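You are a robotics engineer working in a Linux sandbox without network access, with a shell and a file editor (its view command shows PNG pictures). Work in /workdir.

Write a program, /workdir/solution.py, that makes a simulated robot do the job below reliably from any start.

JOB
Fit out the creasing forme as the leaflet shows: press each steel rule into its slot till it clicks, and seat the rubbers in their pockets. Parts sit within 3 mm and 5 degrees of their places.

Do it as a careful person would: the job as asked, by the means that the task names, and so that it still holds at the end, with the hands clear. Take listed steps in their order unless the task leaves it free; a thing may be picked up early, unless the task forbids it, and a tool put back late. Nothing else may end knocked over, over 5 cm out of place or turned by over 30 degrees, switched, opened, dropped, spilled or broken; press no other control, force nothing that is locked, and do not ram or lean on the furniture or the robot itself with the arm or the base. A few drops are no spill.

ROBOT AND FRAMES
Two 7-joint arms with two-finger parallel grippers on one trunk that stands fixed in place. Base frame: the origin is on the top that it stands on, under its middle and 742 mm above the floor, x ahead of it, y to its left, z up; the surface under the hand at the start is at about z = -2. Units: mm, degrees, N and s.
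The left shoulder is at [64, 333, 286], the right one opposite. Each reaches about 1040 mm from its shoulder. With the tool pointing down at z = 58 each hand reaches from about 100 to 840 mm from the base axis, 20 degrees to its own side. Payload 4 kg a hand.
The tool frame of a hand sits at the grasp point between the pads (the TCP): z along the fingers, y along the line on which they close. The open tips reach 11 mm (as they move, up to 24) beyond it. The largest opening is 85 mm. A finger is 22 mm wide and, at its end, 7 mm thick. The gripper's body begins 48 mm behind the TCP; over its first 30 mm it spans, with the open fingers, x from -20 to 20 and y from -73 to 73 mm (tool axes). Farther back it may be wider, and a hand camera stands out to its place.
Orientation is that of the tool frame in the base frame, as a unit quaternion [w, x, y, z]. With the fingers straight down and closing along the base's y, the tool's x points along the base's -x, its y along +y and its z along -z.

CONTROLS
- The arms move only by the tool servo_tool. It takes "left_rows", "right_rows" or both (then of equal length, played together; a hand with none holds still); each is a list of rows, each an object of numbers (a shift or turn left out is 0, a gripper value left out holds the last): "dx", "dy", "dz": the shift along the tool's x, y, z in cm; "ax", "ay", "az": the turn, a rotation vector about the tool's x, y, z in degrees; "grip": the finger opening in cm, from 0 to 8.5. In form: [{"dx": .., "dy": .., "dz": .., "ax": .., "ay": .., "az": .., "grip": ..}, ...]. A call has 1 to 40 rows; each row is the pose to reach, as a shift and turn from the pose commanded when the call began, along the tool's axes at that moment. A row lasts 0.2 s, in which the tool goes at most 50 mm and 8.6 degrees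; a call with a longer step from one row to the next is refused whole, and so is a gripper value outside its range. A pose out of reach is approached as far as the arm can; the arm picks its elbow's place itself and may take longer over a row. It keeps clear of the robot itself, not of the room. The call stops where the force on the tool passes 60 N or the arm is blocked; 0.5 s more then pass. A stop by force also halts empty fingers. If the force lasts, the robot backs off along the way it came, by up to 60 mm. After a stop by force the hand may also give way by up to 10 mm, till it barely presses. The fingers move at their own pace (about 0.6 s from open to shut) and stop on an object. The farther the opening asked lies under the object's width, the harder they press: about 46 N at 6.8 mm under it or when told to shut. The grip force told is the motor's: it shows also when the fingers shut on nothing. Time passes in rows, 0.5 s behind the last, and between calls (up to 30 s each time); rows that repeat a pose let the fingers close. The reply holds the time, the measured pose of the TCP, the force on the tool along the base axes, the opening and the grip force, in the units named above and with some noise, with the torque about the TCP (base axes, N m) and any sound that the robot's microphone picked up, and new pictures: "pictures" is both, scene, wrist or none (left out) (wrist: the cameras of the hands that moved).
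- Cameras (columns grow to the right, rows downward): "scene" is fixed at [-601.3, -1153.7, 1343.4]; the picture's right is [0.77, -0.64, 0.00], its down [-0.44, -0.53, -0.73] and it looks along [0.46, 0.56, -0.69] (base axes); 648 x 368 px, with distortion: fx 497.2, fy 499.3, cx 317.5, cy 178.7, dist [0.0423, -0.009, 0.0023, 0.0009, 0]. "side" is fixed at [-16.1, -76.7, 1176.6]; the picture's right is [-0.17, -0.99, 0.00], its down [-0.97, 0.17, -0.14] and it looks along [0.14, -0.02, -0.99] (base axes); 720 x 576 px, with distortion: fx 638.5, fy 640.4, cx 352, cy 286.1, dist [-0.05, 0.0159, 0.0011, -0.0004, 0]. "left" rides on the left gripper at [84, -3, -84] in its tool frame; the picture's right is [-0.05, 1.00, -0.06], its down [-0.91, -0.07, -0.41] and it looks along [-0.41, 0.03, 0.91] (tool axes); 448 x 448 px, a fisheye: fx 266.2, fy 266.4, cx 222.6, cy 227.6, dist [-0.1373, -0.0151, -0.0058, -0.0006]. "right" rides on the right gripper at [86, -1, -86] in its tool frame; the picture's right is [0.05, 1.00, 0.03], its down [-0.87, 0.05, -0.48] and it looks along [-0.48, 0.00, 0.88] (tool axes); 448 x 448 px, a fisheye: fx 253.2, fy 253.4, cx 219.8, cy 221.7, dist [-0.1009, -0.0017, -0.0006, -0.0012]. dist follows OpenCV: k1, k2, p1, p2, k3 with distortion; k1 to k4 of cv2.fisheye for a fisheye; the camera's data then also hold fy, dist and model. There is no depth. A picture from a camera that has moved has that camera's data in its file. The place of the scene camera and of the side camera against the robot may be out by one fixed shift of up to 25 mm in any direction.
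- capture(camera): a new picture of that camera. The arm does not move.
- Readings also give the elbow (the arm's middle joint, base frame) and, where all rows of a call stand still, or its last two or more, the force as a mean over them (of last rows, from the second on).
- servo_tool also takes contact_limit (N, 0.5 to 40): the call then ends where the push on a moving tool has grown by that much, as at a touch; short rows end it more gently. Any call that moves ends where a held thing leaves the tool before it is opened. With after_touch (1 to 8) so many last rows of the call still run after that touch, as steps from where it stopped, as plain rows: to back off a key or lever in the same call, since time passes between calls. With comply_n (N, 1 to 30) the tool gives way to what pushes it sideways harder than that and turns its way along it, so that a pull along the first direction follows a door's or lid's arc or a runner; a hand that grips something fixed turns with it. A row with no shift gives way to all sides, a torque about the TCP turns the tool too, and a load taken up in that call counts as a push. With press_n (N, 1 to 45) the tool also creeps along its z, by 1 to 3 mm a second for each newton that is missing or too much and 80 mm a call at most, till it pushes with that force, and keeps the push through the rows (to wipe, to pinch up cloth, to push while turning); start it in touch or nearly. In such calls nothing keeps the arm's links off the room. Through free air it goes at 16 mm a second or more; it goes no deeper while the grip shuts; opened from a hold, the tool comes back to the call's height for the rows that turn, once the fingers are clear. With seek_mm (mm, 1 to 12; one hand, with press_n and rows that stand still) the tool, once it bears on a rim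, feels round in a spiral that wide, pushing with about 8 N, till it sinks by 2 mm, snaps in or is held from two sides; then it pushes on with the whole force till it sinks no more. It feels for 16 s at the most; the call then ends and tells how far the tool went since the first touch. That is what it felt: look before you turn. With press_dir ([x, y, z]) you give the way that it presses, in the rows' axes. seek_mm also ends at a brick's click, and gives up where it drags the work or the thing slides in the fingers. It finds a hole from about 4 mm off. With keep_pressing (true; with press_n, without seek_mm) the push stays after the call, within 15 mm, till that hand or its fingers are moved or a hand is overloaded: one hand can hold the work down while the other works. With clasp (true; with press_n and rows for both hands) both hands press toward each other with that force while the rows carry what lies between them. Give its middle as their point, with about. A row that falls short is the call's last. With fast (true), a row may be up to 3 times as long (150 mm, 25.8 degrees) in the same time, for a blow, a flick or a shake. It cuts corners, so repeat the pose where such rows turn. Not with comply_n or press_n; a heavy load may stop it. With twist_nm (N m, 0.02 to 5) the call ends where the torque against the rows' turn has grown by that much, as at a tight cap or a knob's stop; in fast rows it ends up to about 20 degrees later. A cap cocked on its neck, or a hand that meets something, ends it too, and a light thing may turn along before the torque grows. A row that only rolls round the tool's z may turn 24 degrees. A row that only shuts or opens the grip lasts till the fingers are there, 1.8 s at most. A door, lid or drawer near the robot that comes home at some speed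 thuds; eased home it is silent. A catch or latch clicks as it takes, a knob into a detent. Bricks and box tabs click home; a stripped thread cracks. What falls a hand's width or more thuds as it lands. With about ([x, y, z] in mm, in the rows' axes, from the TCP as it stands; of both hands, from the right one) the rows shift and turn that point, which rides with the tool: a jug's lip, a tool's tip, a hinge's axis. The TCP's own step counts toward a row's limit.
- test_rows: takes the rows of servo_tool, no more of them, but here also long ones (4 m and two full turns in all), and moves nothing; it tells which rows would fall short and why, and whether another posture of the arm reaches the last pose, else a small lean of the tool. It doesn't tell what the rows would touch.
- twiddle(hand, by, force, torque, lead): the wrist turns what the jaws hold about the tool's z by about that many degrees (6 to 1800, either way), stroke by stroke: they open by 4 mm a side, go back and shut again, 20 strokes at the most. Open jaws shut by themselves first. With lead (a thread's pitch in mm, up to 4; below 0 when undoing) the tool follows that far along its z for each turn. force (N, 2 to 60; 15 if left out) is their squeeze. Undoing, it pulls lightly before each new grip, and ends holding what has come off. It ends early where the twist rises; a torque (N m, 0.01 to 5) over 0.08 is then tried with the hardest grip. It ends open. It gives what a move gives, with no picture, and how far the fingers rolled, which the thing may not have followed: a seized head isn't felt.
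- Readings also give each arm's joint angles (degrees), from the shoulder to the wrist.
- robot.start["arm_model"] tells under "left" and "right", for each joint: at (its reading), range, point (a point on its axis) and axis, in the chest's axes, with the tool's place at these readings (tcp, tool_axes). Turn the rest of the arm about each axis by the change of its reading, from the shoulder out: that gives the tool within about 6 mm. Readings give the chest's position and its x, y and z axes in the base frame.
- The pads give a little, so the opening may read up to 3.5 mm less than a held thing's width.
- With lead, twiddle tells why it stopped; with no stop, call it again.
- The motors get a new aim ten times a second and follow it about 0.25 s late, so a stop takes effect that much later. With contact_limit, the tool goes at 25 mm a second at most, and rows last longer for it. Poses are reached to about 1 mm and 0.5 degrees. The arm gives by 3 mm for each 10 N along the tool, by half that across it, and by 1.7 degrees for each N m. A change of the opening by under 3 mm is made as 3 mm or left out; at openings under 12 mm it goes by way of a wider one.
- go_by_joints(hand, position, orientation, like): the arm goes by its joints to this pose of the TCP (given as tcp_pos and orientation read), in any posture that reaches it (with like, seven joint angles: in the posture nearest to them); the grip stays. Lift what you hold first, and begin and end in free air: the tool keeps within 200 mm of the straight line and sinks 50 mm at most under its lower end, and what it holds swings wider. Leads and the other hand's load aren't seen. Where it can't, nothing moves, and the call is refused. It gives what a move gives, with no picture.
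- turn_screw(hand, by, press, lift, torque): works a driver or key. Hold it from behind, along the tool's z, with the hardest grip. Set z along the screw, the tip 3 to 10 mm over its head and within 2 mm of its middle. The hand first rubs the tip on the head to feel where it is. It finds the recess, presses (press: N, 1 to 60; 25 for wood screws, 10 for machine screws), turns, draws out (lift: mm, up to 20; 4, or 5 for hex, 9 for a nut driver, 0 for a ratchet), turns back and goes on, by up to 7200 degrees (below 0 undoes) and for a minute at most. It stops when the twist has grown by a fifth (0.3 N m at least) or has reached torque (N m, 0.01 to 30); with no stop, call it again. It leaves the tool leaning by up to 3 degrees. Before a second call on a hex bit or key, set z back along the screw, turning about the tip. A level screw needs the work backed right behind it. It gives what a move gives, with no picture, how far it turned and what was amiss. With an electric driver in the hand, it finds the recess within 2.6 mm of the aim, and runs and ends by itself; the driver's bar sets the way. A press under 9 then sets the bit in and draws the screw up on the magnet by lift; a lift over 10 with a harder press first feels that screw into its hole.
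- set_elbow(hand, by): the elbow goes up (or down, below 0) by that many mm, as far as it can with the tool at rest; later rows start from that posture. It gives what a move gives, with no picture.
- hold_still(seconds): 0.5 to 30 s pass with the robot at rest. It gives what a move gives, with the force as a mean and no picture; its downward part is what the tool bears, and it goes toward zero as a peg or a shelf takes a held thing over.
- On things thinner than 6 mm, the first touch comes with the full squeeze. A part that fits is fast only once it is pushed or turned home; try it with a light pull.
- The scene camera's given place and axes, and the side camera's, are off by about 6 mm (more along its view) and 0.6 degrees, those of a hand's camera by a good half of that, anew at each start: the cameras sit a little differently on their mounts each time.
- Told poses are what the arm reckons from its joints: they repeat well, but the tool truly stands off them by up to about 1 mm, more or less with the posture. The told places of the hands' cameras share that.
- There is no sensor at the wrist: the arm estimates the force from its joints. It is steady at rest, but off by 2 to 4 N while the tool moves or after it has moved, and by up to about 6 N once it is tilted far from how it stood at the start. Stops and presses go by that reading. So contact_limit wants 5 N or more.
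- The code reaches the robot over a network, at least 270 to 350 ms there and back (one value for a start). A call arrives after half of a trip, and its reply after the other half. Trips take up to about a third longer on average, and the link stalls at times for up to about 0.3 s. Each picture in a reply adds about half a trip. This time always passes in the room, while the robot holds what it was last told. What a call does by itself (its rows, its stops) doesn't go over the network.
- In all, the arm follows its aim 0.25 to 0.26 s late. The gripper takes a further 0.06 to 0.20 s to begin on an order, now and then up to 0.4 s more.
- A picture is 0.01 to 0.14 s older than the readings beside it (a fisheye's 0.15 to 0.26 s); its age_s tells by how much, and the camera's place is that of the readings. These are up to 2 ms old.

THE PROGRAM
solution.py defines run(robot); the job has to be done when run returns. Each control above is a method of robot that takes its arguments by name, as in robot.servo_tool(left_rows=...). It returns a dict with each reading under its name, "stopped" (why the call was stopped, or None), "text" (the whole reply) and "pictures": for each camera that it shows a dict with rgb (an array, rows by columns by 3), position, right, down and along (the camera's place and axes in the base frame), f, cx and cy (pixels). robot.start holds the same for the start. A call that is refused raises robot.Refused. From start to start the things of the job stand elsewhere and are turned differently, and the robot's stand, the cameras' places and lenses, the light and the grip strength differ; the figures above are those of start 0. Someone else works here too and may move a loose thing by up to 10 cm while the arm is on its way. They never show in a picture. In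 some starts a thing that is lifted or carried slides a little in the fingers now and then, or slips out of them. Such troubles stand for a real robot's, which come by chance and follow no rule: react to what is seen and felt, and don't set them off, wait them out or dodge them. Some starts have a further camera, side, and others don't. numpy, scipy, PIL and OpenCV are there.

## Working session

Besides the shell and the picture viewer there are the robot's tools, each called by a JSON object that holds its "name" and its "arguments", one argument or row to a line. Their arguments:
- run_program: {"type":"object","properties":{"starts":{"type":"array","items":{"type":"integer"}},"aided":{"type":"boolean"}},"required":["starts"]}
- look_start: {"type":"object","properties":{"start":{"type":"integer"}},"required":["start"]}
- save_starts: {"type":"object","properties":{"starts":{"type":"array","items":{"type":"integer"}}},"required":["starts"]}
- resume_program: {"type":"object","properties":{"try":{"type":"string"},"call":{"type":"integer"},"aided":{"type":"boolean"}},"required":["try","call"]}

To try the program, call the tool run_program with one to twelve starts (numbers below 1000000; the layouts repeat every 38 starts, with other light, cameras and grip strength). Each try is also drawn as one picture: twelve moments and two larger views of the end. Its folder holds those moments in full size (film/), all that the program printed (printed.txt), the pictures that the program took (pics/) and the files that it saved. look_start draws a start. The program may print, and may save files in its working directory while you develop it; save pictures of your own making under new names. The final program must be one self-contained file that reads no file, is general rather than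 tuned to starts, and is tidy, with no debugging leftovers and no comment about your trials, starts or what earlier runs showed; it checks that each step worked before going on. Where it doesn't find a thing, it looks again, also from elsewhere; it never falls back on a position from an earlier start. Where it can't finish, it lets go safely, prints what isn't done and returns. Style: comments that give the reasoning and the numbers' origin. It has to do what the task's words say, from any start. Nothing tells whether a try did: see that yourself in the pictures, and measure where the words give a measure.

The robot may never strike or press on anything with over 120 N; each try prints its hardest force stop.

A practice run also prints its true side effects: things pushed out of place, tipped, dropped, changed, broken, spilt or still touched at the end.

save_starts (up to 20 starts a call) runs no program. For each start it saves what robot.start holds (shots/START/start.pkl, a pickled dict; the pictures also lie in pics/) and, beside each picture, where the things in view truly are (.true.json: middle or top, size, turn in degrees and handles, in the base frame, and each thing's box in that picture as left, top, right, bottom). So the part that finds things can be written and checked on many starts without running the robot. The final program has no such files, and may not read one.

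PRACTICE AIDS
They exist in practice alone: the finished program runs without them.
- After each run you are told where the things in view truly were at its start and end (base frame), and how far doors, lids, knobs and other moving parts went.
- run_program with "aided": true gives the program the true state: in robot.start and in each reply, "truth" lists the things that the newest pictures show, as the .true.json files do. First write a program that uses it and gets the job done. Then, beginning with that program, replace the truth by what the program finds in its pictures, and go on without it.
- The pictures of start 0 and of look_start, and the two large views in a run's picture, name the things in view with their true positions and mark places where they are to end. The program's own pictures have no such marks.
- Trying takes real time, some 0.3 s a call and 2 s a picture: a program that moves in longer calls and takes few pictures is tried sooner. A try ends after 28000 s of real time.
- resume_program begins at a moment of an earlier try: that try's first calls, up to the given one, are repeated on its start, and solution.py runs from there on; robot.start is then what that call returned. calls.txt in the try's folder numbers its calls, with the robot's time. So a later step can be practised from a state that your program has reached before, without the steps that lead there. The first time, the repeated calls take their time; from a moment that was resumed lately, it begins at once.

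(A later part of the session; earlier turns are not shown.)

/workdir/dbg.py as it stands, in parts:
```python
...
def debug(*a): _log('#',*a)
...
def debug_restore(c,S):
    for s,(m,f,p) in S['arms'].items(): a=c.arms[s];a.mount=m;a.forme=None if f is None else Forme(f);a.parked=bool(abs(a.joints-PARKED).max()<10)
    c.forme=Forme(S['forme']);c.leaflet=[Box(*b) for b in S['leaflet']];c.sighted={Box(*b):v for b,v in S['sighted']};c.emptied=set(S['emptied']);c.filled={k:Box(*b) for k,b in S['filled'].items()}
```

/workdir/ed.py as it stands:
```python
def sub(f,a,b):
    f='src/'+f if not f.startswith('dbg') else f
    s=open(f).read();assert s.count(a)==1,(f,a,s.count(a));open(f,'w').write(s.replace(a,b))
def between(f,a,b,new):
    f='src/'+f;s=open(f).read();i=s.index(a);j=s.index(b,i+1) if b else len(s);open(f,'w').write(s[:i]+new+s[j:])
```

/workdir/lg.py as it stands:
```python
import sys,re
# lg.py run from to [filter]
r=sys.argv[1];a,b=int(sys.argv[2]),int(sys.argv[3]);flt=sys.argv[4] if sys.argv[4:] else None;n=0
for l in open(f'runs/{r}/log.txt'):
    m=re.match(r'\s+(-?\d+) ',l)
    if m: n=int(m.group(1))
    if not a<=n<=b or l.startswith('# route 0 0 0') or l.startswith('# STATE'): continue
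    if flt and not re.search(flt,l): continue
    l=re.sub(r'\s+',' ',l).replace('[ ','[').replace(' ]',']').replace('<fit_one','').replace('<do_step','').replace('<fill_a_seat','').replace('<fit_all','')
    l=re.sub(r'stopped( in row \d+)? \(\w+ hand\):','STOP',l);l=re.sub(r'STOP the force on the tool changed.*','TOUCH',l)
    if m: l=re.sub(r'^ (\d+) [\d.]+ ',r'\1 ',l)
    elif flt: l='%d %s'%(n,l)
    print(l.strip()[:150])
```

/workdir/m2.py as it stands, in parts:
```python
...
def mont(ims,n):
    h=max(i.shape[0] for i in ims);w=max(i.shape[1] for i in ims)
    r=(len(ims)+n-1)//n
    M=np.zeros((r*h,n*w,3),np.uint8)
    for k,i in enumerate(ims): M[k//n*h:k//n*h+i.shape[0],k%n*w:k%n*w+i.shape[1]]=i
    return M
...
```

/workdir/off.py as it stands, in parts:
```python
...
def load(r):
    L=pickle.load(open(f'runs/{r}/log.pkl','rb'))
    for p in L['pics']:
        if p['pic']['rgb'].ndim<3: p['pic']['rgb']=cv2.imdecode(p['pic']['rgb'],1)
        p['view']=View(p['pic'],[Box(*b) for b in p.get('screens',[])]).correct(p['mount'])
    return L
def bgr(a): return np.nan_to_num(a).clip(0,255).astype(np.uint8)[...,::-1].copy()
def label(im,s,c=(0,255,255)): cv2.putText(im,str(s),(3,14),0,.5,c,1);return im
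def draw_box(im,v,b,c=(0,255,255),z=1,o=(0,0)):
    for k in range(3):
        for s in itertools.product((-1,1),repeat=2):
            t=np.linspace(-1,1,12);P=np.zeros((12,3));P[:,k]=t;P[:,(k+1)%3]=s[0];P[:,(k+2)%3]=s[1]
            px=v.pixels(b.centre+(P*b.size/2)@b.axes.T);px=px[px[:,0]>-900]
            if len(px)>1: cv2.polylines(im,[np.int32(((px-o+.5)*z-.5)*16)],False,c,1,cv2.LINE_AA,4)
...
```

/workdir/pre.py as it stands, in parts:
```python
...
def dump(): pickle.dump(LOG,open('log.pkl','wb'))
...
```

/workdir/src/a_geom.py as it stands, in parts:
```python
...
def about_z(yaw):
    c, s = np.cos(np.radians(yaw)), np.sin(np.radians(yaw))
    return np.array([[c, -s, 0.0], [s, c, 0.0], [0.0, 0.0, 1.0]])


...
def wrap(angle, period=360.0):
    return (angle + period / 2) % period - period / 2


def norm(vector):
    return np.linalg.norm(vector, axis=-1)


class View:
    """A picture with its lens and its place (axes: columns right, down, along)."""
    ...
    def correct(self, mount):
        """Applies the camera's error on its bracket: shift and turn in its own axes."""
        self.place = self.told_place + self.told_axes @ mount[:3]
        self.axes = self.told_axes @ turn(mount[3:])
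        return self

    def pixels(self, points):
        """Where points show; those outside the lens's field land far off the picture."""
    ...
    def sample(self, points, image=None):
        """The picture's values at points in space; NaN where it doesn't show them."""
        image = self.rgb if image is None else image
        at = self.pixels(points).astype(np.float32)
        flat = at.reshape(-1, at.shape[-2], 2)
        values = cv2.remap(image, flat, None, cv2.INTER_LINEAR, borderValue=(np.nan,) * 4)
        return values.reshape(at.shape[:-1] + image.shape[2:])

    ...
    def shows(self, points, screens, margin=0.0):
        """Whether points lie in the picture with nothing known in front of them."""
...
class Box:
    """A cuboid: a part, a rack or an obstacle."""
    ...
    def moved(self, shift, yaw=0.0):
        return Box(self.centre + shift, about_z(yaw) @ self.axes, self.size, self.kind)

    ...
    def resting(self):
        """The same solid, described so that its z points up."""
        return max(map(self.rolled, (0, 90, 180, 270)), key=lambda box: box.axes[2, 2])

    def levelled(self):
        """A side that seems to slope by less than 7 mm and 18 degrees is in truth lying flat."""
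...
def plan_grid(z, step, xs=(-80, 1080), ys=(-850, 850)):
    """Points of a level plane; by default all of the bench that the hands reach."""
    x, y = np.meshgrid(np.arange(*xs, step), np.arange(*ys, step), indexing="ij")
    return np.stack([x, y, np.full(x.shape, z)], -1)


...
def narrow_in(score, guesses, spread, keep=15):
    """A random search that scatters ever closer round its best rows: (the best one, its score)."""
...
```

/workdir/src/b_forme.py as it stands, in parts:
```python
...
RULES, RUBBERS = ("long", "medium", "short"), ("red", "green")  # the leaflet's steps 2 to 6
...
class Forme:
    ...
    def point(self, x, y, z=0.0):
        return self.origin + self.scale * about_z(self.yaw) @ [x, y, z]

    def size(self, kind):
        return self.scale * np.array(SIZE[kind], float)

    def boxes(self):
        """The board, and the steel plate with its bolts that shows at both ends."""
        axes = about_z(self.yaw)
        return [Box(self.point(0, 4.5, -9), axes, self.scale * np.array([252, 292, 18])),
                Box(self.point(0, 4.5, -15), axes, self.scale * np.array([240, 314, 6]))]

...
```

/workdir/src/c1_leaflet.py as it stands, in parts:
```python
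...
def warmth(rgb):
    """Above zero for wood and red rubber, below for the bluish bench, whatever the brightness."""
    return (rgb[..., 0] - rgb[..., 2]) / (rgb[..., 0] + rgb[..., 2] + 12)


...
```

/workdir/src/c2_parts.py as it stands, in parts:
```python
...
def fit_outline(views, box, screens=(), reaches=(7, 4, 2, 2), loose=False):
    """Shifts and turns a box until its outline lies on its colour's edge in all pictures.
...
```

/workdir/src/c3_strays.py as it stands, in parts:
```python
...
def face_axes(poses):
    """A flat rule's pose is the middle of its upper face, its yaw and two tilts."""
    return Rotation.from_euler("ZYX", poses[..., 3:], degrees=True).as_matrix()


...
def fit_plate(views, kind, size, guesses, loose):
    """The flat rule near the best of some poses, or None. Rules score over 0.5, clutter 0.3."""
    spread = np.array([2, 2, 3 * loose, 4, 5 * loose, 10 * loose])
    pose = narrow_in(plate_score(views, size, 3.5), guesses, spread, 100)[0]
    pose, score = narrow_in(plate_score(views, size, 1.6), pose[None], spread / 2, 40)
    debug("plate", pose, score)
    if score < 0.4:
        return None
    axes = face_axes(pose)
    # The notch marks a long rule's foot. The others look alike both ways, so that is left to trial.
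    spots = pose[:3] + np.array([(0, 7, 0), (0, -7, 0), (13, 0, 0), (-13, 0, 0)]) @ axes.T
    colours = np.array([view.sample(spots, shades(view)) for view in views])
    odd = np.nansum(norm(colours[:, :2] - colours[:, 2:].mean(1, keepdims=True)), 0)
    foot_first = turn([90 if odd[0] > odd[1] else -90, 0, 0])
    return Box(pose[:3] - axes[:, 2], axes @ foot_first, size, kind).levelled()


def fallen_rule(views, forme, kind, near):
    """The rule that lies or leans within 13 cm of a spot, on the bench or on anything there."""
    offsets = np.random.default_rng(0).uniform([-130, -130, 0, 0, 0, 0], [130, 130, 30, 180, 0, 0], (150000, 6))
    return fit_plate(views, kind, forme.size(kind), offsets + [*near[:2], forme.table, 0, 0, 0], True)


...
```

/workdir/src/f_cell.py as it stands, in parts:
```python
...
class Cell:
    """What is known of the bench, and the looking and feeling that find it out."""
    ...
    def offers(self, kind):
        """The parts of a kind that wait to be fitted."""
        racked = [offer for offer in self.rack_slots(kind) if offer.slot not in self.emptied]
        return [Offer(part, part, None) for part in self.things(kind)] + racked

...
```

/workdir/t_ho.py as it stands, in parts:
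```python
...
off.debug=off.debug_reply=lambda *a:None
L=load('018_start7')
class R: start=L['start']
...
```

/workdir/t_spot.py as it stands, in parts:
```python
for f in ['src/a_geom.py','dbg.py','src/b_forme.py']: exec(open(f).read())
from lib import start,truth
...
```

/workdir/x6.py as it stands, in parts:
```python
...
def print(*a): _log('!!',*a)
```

View /workdir/v/a.png

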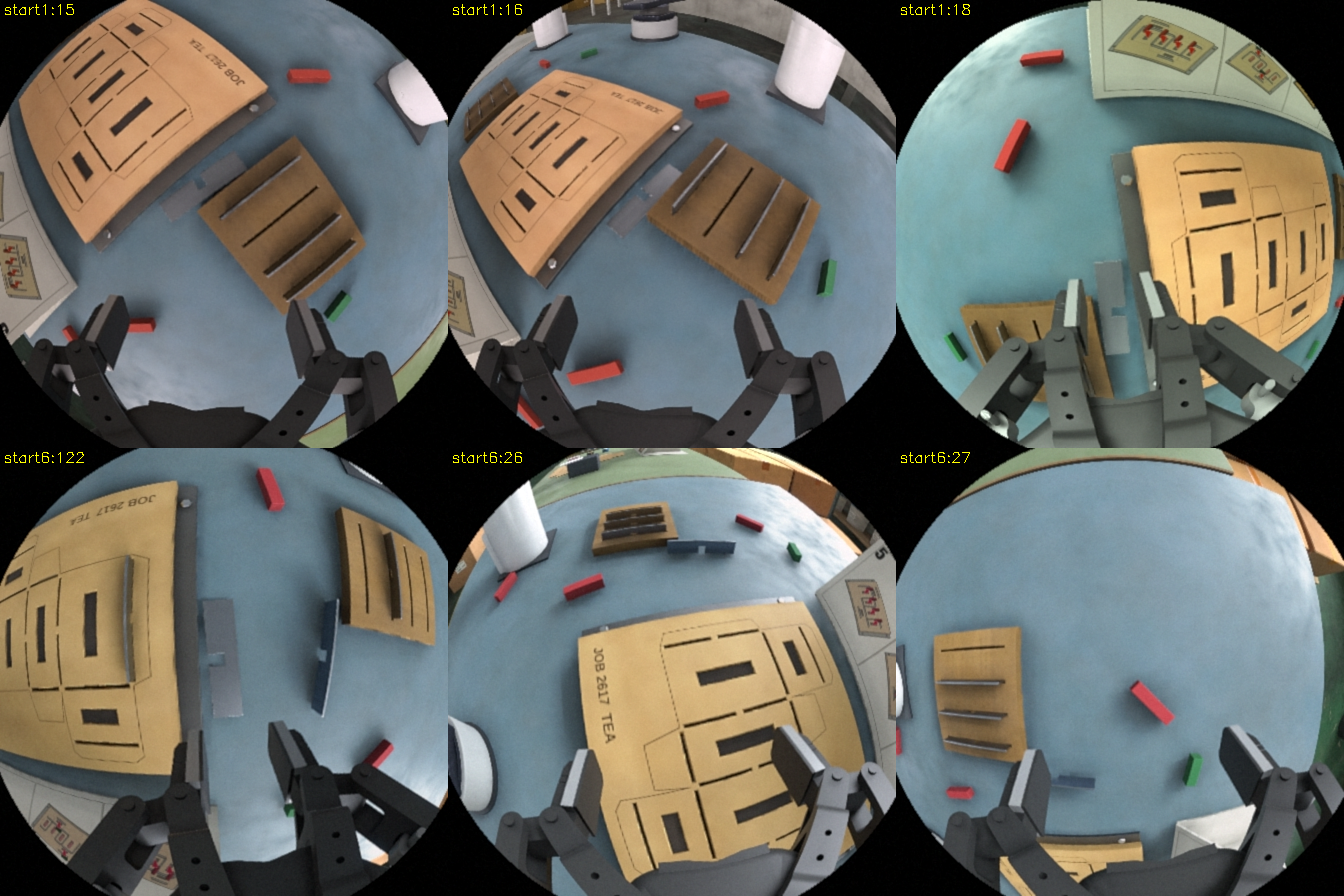

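```bash
cd /workdir && cat > ov.py <<'E'
from off import *
# ov.py run:pic:x,y,z:halfsize ...  -> rectified plan views with forme boxes
ims=[]
for a in sys.argv[2:]:
    r,ks,c,h=a.split(':');L=load(r);c=np.array(eval(c),float);h=float(h)
    for k in ks.split(','):
        p=L['pics'][int(k)];v=p['view'];f=Forme(p['forme']);st=2*h/400
        g=plan_grid(c[2],st,(c[0]-h,c[0]+h),(c[1]-h,c[1]+h))[:400,:400][::-1,::-1]
        im=bgr(v.sample(g))
        for b in f.boxes():
            P=b.centre+(np.array([(1,1,1),(1,-1,1),(-1,-1,1),(-1,1,1)])*b.size/2)@b.axes.T
            P=v.place+(P-v.place)*((c[2]-v.place[2])/(P[:,2:]-v.place[2]))
            cv2.polylines(im,[np.int32(((g[0,0]-P)[:,1::-1]/st)*16)],True,(0,255,255),1,cv2.LINE_AA,4)
        ims.append(label(im,r[4:]+':'+k))
cv2.imwrite('v/a.png',mont(ims,int(sys.argv[1])))
E
python3 ov.py 3 023_start1:15,18:364,238,-6:80 023_start6:122:326,136,-2:80
```

```text
(no output)
```

View /workdir/v/a.png

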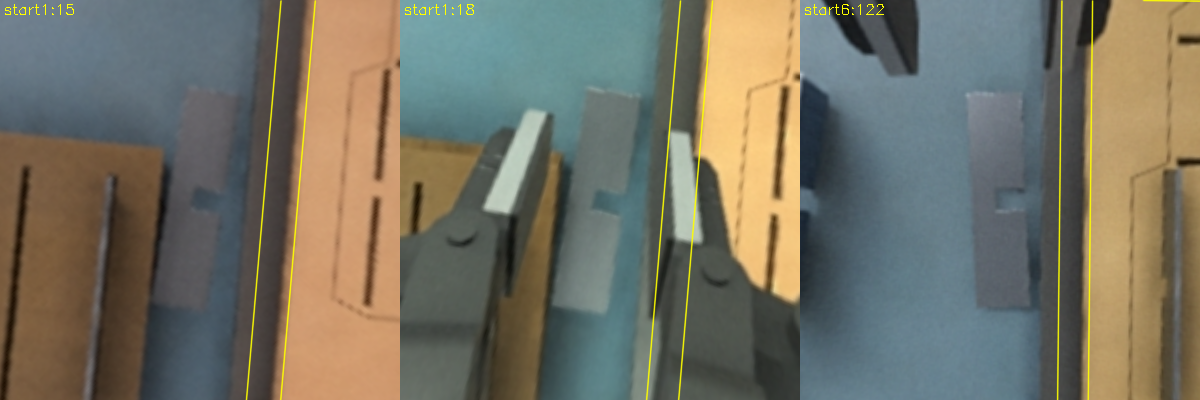

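```bash
cd /workdir && cat > m8.py <<'E'
from off import *
import off
off.debug=lambda *a:None
rows=[]
for r in ['023_start1','023_start6','023_start8','023_start9','018_start7','018_start10','018_start5','018_start2','018_start4','018_start18']:
    L=pickle.load(open(f'runs/{r}/log.pkl','rb'));P=L['pics']
    C={}
    for p in P:
        if p['forme'] is not None: C[p['side']]=p['mount'],Forme(p['forme'])
    V=[]
    for p in P[:120]:
        if p['side'] not in C: continue
        p['pic']['rgb']=cv2.imdecode(p['pic']['rgb'],1);V.append((View(p['pic'],[Box(*b) for b in p['screens']]).correct(C[p['side']][0]),C[p['side']][1]))
    ims=[]
    for (x,y),z in (((0,150),0),((0,150),-12),((0,-141),0),((0,-141),-12),((126,0),0),((-126,0),0)):
        def q(vf):
            v,f=vf;pt=f.point(x,y,z);d=(v.place-pt)@about_z(f.yaw)
            return abs(d[1 if y else 0])/d[2]*3+norm(d)/400+9*(not v.shows(pt[None],(),15)[0])
        v,f=min(V,key=q)
        o=np.arange(-25,25,.25);t=np.arange(-10,10,.25)
        G=np.array([[f.point(b,y+np.sign(y)*a,z) if y else f.point(x+np.sign(x)*a,b,z) for a in o] for b in t])
        im=bgr(v.sample(G))
        for k in range(0,200,20): im[:(16 if k==100 else 8),k]=(0,255,255)
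        im[:,-1]=0;ims.append(im)
    row=np.hstack(ims);cv2.putText(row,'%s %.3f'%(r[9:],f.scale),(2,70),0,.45,(0,0,0),1);rows.append(row)
cv2.imwrite('v/a.png',np.vstack(rows))
E
python3 m8.py
```

```text
(no output)
```

View /workdir/v/a.png

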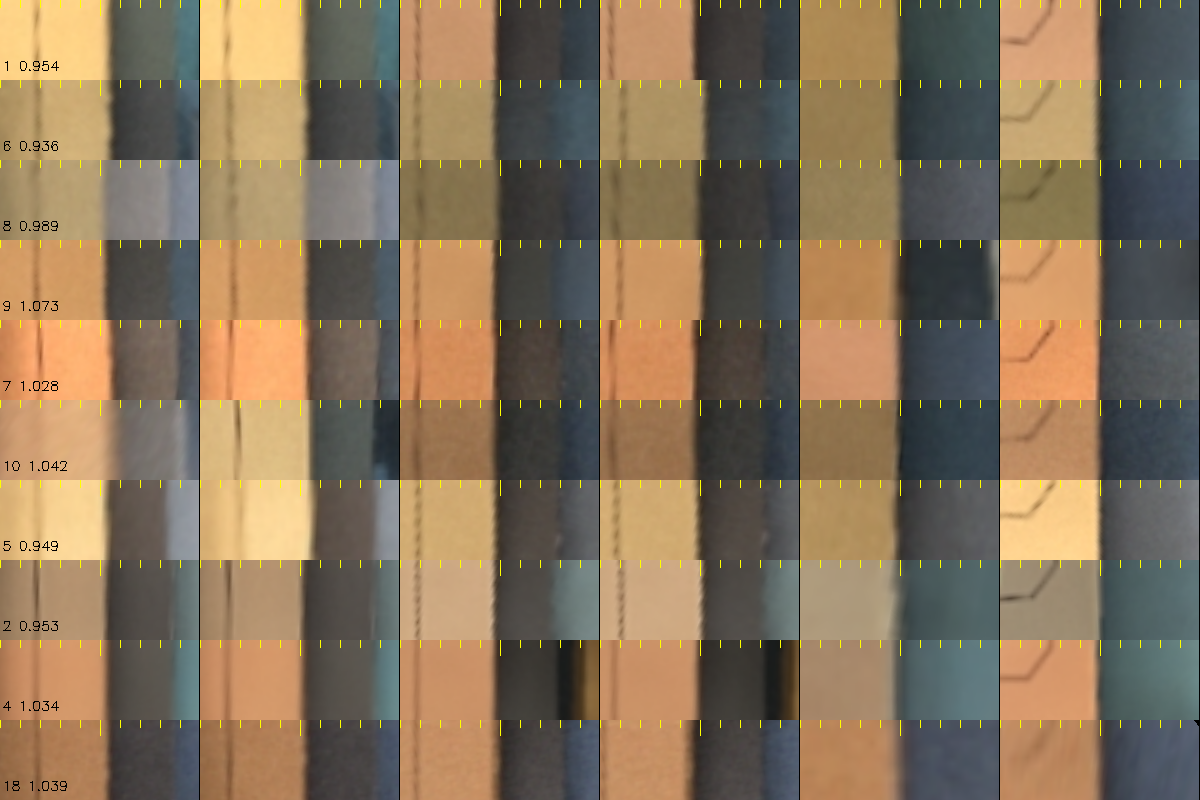

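```bash
cd /workdir && python3 - <<'E'
from ed import *
sub('b_forme.py','''self.point(0, 4.5, -9), axes, self.scale * np.array([252, 292, 18])''','''self.point(0, 6, -9), axes, self.scale * np.array([250, 292, 18])''')
sub('b_forme.py','''self.point(0, 4.5, -15), axes, self.scale * np.array([240, 314, 6])''','''self.point(0, 6, -15), axes, self.scale * np.array([250, 326, 6])''')
E
cat > vc.py <<'E'
from off import *
# vc.py cols n crop run:call,call ... -> the first n pictures after each call (upper middle crop)
cols,n,h=map(int,sys.argv[1:4]);ims=[]
for a in sys.argv[4:]:
    r,cs=a.split(':');P=pickle.load(open(f'runs/{r}/log.pkl','rb'))['pics']
    for c in cs.split(','):
        for p in [p for p in P if p['call']>=int(c)][:n]:
            im=bgr(cv2.imdecode(p['pic']['rgb'],1));y0=max(0,(180 if 'look_at' in p['who'] else 250)-h//2);y0=min(y0,448-h)
            ims.append(label(im[y0:y0+h,224-h//2:224+h//2].copy(),r[9:]+':%d'%p['call']))
cv2.imwrite('v/a.png',mont(ims,cols))
E
python3 vc.py 6 3 250 023_start6:1177,1771,2058 023_start8:55,255,460,627,979 023_start9:119,296,844 023_start1:655
for a in 6:1177 6:1771 6:2058 8:55 8:255 8:460 8:627 8:979 9:119 9:296 9:844 1:655; do s=${a%:*}; c=${a#*:}; echo "== $a"; python3 lg.py 023_start$s $c $((c+30)) "plate|PLAN|stands.*1\.0" | head -2; done
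```

```text
== 6:1177
1186 # stands [283.09 -261.02 13.39] [np.float64(1.0), np.float64(1.0)]
1186 # stands [249.4 -261.95 13.39] [np.float64(1.0), np.float64(1.0)]
== 6:1771
1785 # stands [283.13 -259.9 13.39] [np.float64(1.0)]
1785 # stands [198.62 -71.05 13.48] [np.float64(0.0), np.float64(0.0)]
== 6:2058
2071 # stands [287.09 -340.11 13.39] [np.float64(1.0)]
2071 # stands [253.4 -340.96 13.39] [np.float64(1.0), np.float64(1.0)]
== 8:55
68 # plate [475.36 -7.91 5.39 64.15 9.81 3.57] 0.1993872
80 # plate [544.91 93.65 18.12 175.05 19.6 5.25] 0.2808448
== 8:255
266 # plate [342.36 -26.89 16.58 157.12 -0.33 0.89] 0.7249258
278 # plate [472.49 -110.14 6.1 112. -4.26 -2.3] 0.22765537
== 8:460
473 # plate [505.38 -181.07 16.5 94.47 -14.87 -44.87] 0.24770956
484 # plate [452.05 -204.49 -5.91 176.28 17.48 -20.31] 0.22892678
== 8:627
635 # plate [348.16 -149.15 17.06 -0.82 -0.11 -0.29] 0.7612376
647 # plate [472.11 -92.08 3.57 113.64 0.55 -0.81] 0.2136427
== 8:979
992 # stands [231.01 237.22 16.66] [np.float64(1.0)]
992 # plate [328.46 32.27 15.55 181.35 -2.33 -0.89] 0.29807934
== 9:119
130 # stands [336.25 -21.09 15.43] [np.float64(0.0), np.float64(0.0)]
130 # plate [264.32 119.52 4.46 177.73 14.25 -30.7] 0.18649335
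== 9:296
305 # stands [336.25 -21.09 15.43] [np.float64(0.0)]
305 # plate [338.09 99.06 12.46 180.29 -10.17 34.37] 0.2685609
== 9:844
855 # plate [501.58 -271. 13.52 103.04 30.59 -66.62] 0.27724501
867 # plate [488.54 -108.28 11.49 84.26 -18.54 -19.16] 0.27778774
== 1:655
672 # stands [343.52 -255.87 9.91] [np.float64(1.0)]
672 # stands [277.93 -235.55 9.91] [np.float64(1.0), np.float64(0.6)]
```

View /workdir/v/a.png

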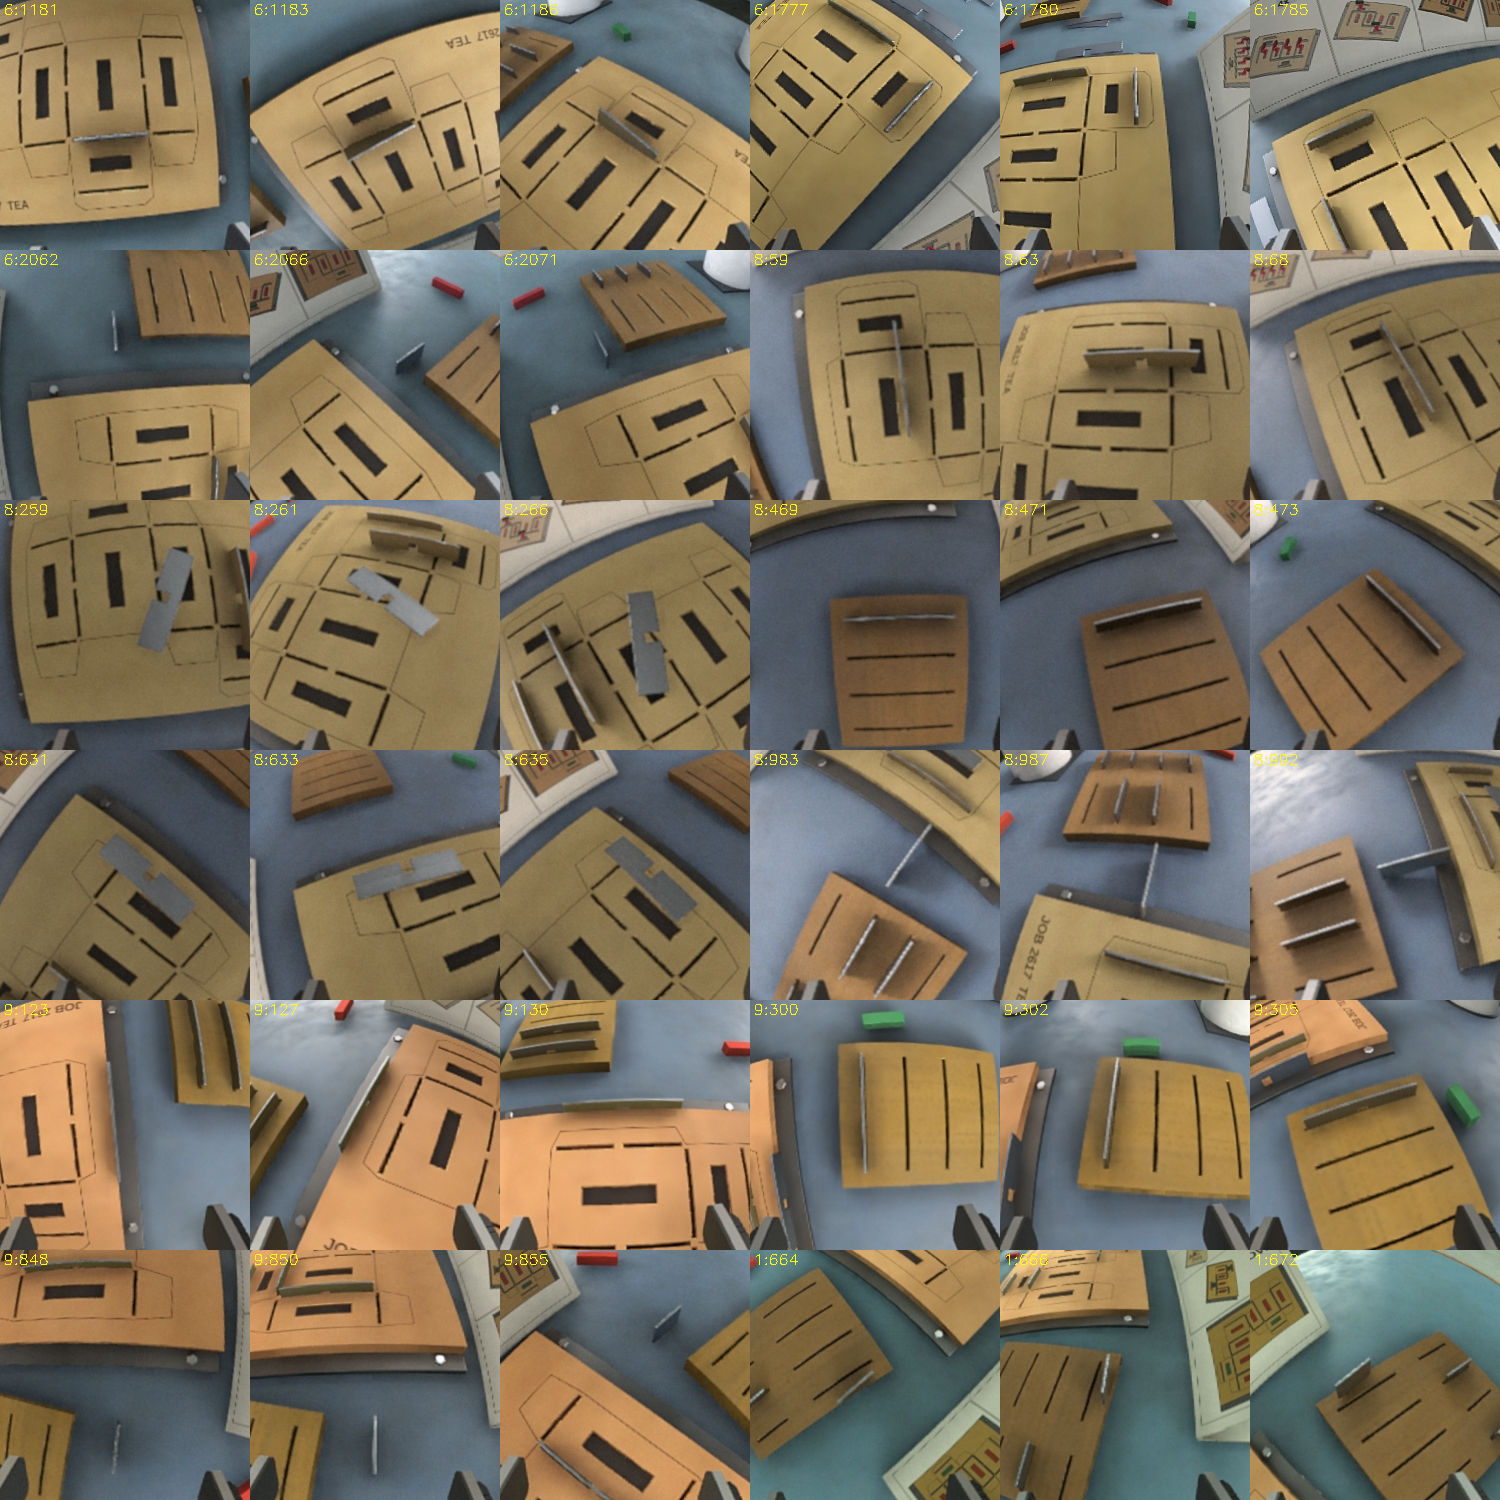

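```bash
cd /workdir && cat > mkcases.py <<'E'
from off import *
# collects every look_round (3 views) that follows a setback with a rule
import re
out={}
for r in sys.argv[1:]:
    L=pickle.load(open(f'runs/{r}/log.pkl','rb'));P=L['pics'];n=0
    for l in open(f'runs/{r}/log.txt'):
        m=re.match(r'\s+(-?\d+) ',l)
        if m: n=int(m.group(1))
        m=re.match(r'!! Setback with a (\w+) \w+: (.*)',l)
        if m:
            Q=[p for p in P if p['call']>n][:3]
            if len(Q)==3 and all('look_round' in p['who'] for p in Q):
                out[r[:3]+'_'+r[9:],n]=dict(kind=m.group(1),why=m.group(2),pics=Q,state=L['states'][max(k for k in L['states'] if k<=n)])
old=pickle.load(open('cases.pkl','rb')) if os.path.exists('cases.pkl') else {}
old.update(out);pickle.dump(old,open('cases.pkl','wb'));print(len(old))
E
python3 mkcases.py 023_start1 023_start6 023_start8 023_start9 018_start5 018_start4 018_start7
cat >> off.py <<'E'
def cases():
    C=pickle.load(open('cases.pkl','rb'))
    for c in C.values():
        for p in c['pics']:
            if p['pic']['rgb'].ndim<3: p['pic']['rgb']=cv2.imdecode(p['pic']['rgb'],1)
        c['f']=Forme(c['pics'][0]['forme'])
    return C
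def cviews(c): return [View(p['pic'],[Box(*b) for b in p['screens']]).correct(p['mount']) for p in c['pics']]
def cspot(c):
    p=c['pics'][0];return p['position']+p['axes']@(np.array([84,0,-84])+(220 if c['kind'] in RULES else 200)*np.array([-0.26,0,0.97]))
E
cat > t_edge.py <<'E'
from off import *
C=cases();ims=[]
def glints(view):
    logs=np.log(cv2.GaussianBlur(view.rgb,(0,0),0.7)+15)
    r=cv2.morphologyEx(logs,cv2.MORPH_TOPHAT,cv2.getStructuringElement(cv2.MORPH_ELLIPSE,(7,7))).max(-1)
    return r*(warmth(np.exp(logs)-15)<0.15)
for k in [('023_6',1177),('023_6',2058),('023_8',55),('023_8',460),('023_8',979),('023_9',119),('023_9',296),('023_9',844),('023_1',655),('023_6',55)]:
    for v in cviews(C[k]): ims.append(label(bgr(np.dstack([glints(v)*600]*3))[55:305,99:349].copy(),k))
cv2.imwrite('v/a.png',mont(ims,6))
E
python3 t_edge.py
```

```text
124
```

View /workdir/v/a.png

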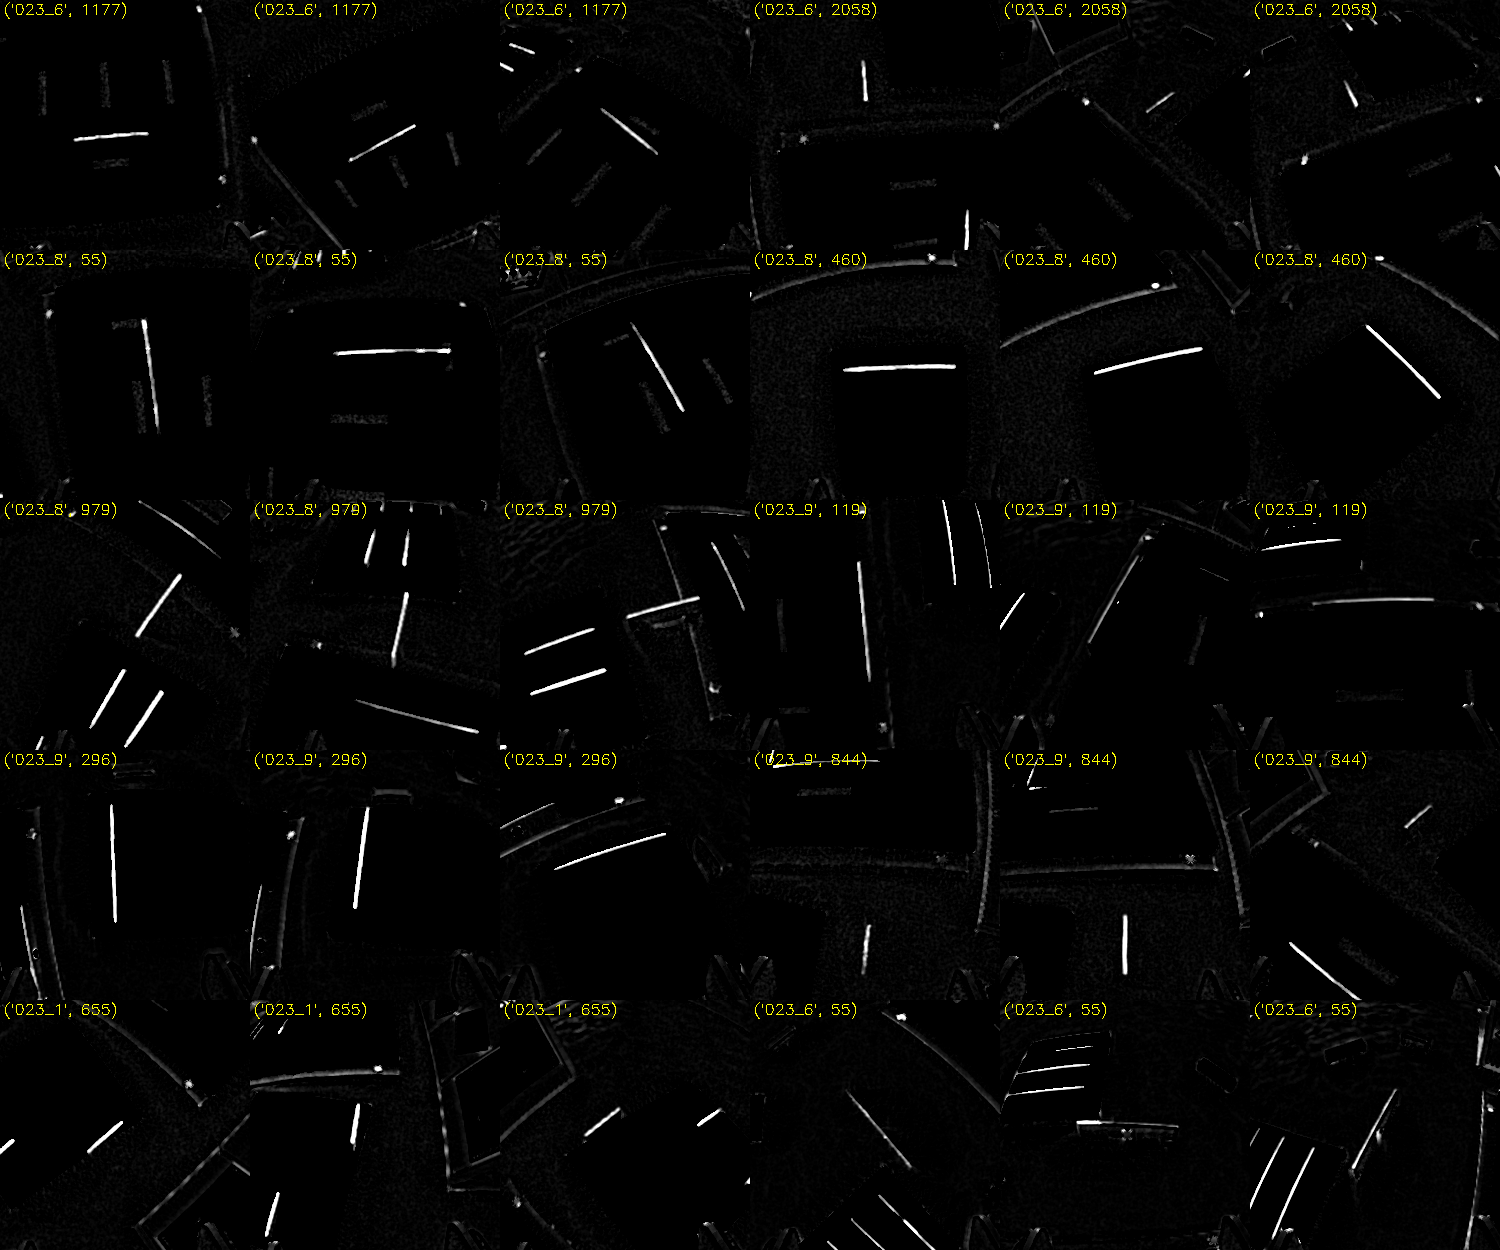

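```bash
cd /workdir && python3 - <<'E'
from ed import *
between('c3_strays.py','''def fallen_rule(views''',None,'''def glints(view, known):
    """Thin, bright, grey lines, apart from the known rules: an upper edge mirrors the lamps."""
    soft = cv2.GaussianBlur(view.rgb, (0, 0), 0.7)
    disc = cv2.getStructuringElement(cv2.MORPH_ELLIPSE, (9, 9))
    lines = cv2.morphologyEx(np.log(soft + 15), cv2.MORPH_TOPHAT, disc).max(-1) * (warmth(soft) < 0.15)
    for rule in known:
        edge = rule.centre + np.linspace([-0.5, 0, 0.5], [0.5, 0, 0.5], 20) * rule.size @ rule.axes.T
        cv2.polylines(lines, [np.int32(view.pixels(edge[view.pixels(edge)[:, 0] > 0]).round())], False, 0, 5)
    return lines / (lines + 0.25)


def edge_score(views, images, length, blur):
    """Rates poses by how well a glint runs along them in every view and ends where they do."""
    spots = np.r_[np.linspace(-1, 1, 9) * (length / 2 - 1.5), np.array([-1, 1]) * (length / 2 + 1.5 * blur)]
    images = [blur * cv2.GaussianBlur(image, (0, 0), 0.7 * blur) for image in images]

    def score(poses):
        points = poses[:, None, :3] + spots[:, None] * face_axes(poses)[:, None, :, 0]
        seen = np.nan_to_num([view.sample(points, image) for view, image in zip(views, images)])
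        seen = seen[..., :9].mean(-1) - seen[..., 9:].mean(-1) / 2
        return (seen.mean(0) + seen.min(0)) / 2
    return score


def fit_edge(views, kind, size, guesses, loose, known=()):
    """The upright rule whose upper edge is near the best of some poses, and its score."""
    spread, images = np.array([2, 2, 3 * loose, 3, 3 * loose, 0]), [glints(view, known) for view in views]
    pose = narrow_in(edge_score(views, images, size[0], 5), guesses, spread, 100)[0]
    pose, score = narrow_in(edge_score(views, images, size[0], 1), pose[None], spread / 2, 40)
    debug("edge", pose, score)
    axes = face_axes(pose)
    return Box(pose[:3] - axes[:, 2] * size[2] / 2, axes, size, kind), score


def fallen_rule(views, forme, kind, near, known):
    """The rule that lies, leans or stands within 13 cm of a spot, on anything there; or None."""
    guesses = np.random.default_rng(0).uniform([-130, -130, 0, 0, 0, 0], [130, 130, 30, 180, 0, 0], (150000, 6))
    guesses[:, :3] += [*near[:2], forme.table]
    lying, flatness = fit_plate(views, kind, forme.size(kind), guesses, True)
    standing, glint = fit_edge(views, kind, forme.size(kind), guesses + [0, 0, 17, 0, 0, 0], True, known)
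    return lying, flatness, standing, glint


def refit(view, thing, screens):
    """A rack or loose part where one picture shows it, close to its known place; else None."""
    lying = thing.resting()
    if thing.kind not in RULES:
        seen, share = fit_outline([view], thing, screens)
        debug("SEEN", seen.centre - thing.centre, seen.yaw - thing.yaw, share, getattr(seen, "bloat", 0))
        return seen if share > 0.55 else None
    top = lying.centre + lying.axes[:, 2] * lying.size[2] / 2
    pose = np.r_[top, Rotation.from_matrix(lying.axes).as_euler("ZYX", True)]
    fit = fit_edge if lying.size[2] > lying.size[1] else fit_plate
    seen, score = fit([view], thing.kind, thing.size, pose[None], False)
    return thing.moved(seen.centre - thing.centre, wrap(seen.yaw - thing.yaw, 180)) if score > 0.4 else None
''')
sub('c3_strays.py','''    if score < 0.4:
        return None
    axes = face_axes''','''    axes = face_axes''')
sub('c3_strays.py','''axes @ foot_first, size, kind).levelled()''','''axes @ foot_first, size, kind).levelled(), score''')
sub('c3_strays.py','''The flat rule near the best of some poses, or None. Rules score over 0.5, clutter 0.3.''','''The flat rule near the best of some poses, and its score.''')
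E
cat > t_edge.py <<'E'
from off import *
import off
off.debug=off.debug_reply=lambda *a:None
C=cases();ims=[]
S=pickle.load(open('runs/021_start5/log.pkl','rb'))['start']
class R: start=S
for k,c in C.items():
    if c['kind'] not in RULES or (sys.argv[1:] and k[0][:3] not in sys.argv[1:]): continue
    if 'missed' in c['why'] and k not in [('023_1',818),('023_1',865),('023_9',976),('023_9',1220),('023_8',1370),('023_8',1267),('023_6',2200),('023_1',949)]: continue
    cell=Cell(R);debug_restore(cell,c['state']);V=cviews(c);spot=cspot(c)
    known=[o.part for kk in RULES for o in cell.offers(kk) if o.slot and not ('slipped' in c['why'] and norm((o.part.centre-spot)[:2])<15)]+[b for b in cell.filled.values() if b.kind in RULES]
    a,s,b,g=fallen_rule(V,c['f'],c['kind'],spot,known)
    print(k,c['kind'],c['why'][:12],'flat %.2f d%.0f z%.1f'%(s,norm((a.centre-spot)[:2]),a.top-c['f'].table),'| edge %.2f d%.0f z%.1f p%.0f'%(g,norm((b.centre-spot)[:2]),b.top-c['f'].table,np.degrees(b.axes[2,0])))
    v=V[1];im=bgr(v.rgb)
    if s>.33: draw_box(im,v,Box(a.centre,a.axes,a.size+[4,0,4]),(0,255,255))
    if g>.25: draw_box(im,v,Box(b.centre,b.axes,b.size+[4,0,4]),(0,0,255))
    ims.append(label(im[80:280,124:324].copy(),'%s:%d %.2f %.2f'%(k[0][4:],k[1],s,g)))
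cv2.imwrite('v/a.png',mont(ims,8))
E
time python3 t_edge.py
```

```text
('023_1', 54) long TEST drop flat 0.47 d15 z3.8 | edge 0.21 d75 z8.7 p-2
('023_1', 179) medium TEST drop flat 0.73 d10 z17.4 | edge 0.24 d118 z6.8 p-1
('023_1', 299) medium TEST drop flat 0.56 d39 z9.6 | edge 0.22 d27 z9.9 p3
('023_1', 366) medium TEST drop flat 0.78 d9 z18.4 | edge 0.22 d118 z9.2 p5
('023_1', 488) medium TEST drop flat 0.79 d14 z18.9 | edge 0.19 d137 z26.0 p-18
('023_1', 553) short TEST drop flat 0.56 d7 z7.1 | edge 0.32 d64 z13.3 p12
('023_1', 655) short TEST drop flat 0.25 d94 z36.8 | edge 0.58 d1 z39.0 p-2
('023_1', 818) short the fingers  flat 0.26 d140 z32.4 | edge 0.50 d88 z39.0 p3
('023_1', 846) short TEST drop flat 0.64 d26 z2.6 | edge 0.32 d91 z17.2 p-18
('023_1', 865) short the fingers  flat 0.66 d5 z2.0 | edge 0.42 d93 z38.4 p-1
('023_1', 949) short the fingers  flat 0.25 d145 z30.8 | edge 0.41 d118 z38.7 p-2
('023_6', 55) long TEST drop flat 0.22 d145 z21.8 | edge 0.35 d1 z23.5 p-1
('023_6', 253) long TEST drop flat 0.46 d12 z2.5 | edge 0.21 d89 z24.7 p17
('023_6', 1177) medium TEST drop flat 0.23 d122 z18.1 | edge 0.52 d7 z39.2 p-12
('023_6', 1360) medium the hand met flat 0.23 d132 z12.8 | edge 0.53 d3 z60.4 p-12
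('023_6', 1549) medium the hand met flat 0.80 d26 z18.2 | edge 0.40 d2 z39.3 p-12
('023_6', 1645) medium TEST drop flat 0.79 d75 z17.5 | edge 0.35 d133 z65.8 p22
('023_6', 1771) medium TEST drop flat 0.26 d125 z52.0 | edge 0.29 d120 z48.4 p-8
('023_6', 2058) short TEST drop flat 0.27 d110 z18.6 | edge 0.45 d49 z23.8 p-3
('023_6', 2200) short the fingers  flat 0.26 d89 z17.3 | edge 0.22 d128 z60.8 p-11
('023_8', 55) long TEST drop flat 0.20 d132 z14.9 | edge 0.50 d7 z42.2 p2
('023_8', 255) long TEST drop flat 0.73 d21 z18.6 | edge 0.41 d80 z41.1 p1
('023_8', 460) long a part slipp flat 0.26 d166 z33.5 | edge 0.62 d1 z30.5 p1
('023_8', 627) long the arm was  flat 0.76 d9 z18.8 | edge 0.11 d15 z23.6 p-2
('023_8', 921) medium TEST drop flat 0.75 d6 z18.7 | edge 0.45 d67 z39.9 p1
('023_8', 979) medium TEST drop flat 0.30 d151 z18.9 | edge 0.56 d13 z29.3 p-5
('023_8', 1147) medium a part didn' flat 0.47 d39 z20.3 | edge 0.46 d3 z42.2 p-0
('023_8', 1246) medium a rule doesn flat 0.79 d40 z19.2 | edge 0.33 d133 z28.5 p-4
('023_8', 1267) medium the fingers  flat 0.78 d7 z19.0 | edge 0.47 d110 z29.2 p-4
('023_8', 1349) short TEST drop flat 0.76 d58 z18.5 | edge 0.42 d104 z29.7 p-3
('023_8', 1370) short the fingers  flat 0.79 d22 z19.4 | edge 0.46 d71 z40.8 p9
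('023_8', 1415) short the hands fi flat 0.80 d21 z19.8 | edge 0.38 d167 z29.2 p9
('023_9', 57) long TEST drop flat 0.42 d47 z2.9 | edge 0.14 d171 z59.5 p24
('023_9', 119) long TEST drop flat 0.19 d72 z28.1 | edge 0.40 d9 z32.0 p0
('023_9', 296) long a part slipp flat 0.27 d107 z30.4 | edge 0.57 d1 z33.0 p-0
('023_9', 543) medium TEST drop flat 0.28 d102 z14.4 | edge 0.17 d113 z18.2 p13
('023_9', 647) medium TEST drop flat 0.71 d27 z38.9 | edge 0.15 d108 z22.2 p-17
('023_9', 713) medium TEST drop flat 0.78 d35 z38.4 | edge 0.16 d17 z9.4 p1
('023_9', 785) medium TEST drop flat 0.77 d12 z19.5 | edge 0.22 d147 z12.8 p6
('023_9', 844) short TEST drop flat 0.28 d117 z24.5 | edge 0.48 d70 z27.1 p-5
('023_9', 976) short the fingers  flat 0.28 d167 z25.2 | edge 0.45 d161 z29.1 p5
('023_9', 1220) short the fingers  flat 0.28 d171 z22.3 | edge 0.36 d161 z28.5 p4
('018_5', 120) long a part slipp flat 0.72 d10 z17.0 | edge 0.16 d157 z33.0 p-19
('018_5', 161) long a part slipp flat 0.76 d35 z17.6 | edge 0.12 d179 z16.8 p4
('018_5', 199) long it found no  flat 0.44 d70 z2.4 | edge 0.26 d44 z13.8 p6
('018_5', 228) long a part slipp flat 0.41 d36 z2.6 | edge 0.18 d56 z7.3 p4
('018_5', 296) long the arm was  flat 0.22 d147 z20.2 | edge 0.12 d141 z29.3 p-12
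('018_5', 354) long it found no  flat 0.64 d34 z16.5 | edge 0.11 d152 z16.8 p-6
('018_4', 217) short the arm was  flat 0.81 d33 z20.1 | edge 0.16 d76 z17.0 p1
('018_4', 288) short a part slipp flat 0.24 d144 z23.9 | edge 0.66 d1 z32.4 p2
('018_7', 255) short it found no  flat 0.23 d61 z6.6 | edge 0.31 d5 z18.5 p3
('018_7', 322) short a part isn't flat 0.53 d4 z2.9 | edge 0.08 d132 z32.9 p4
real	1m52.857s
user	1m48.783s
sys	0m8.593s
```

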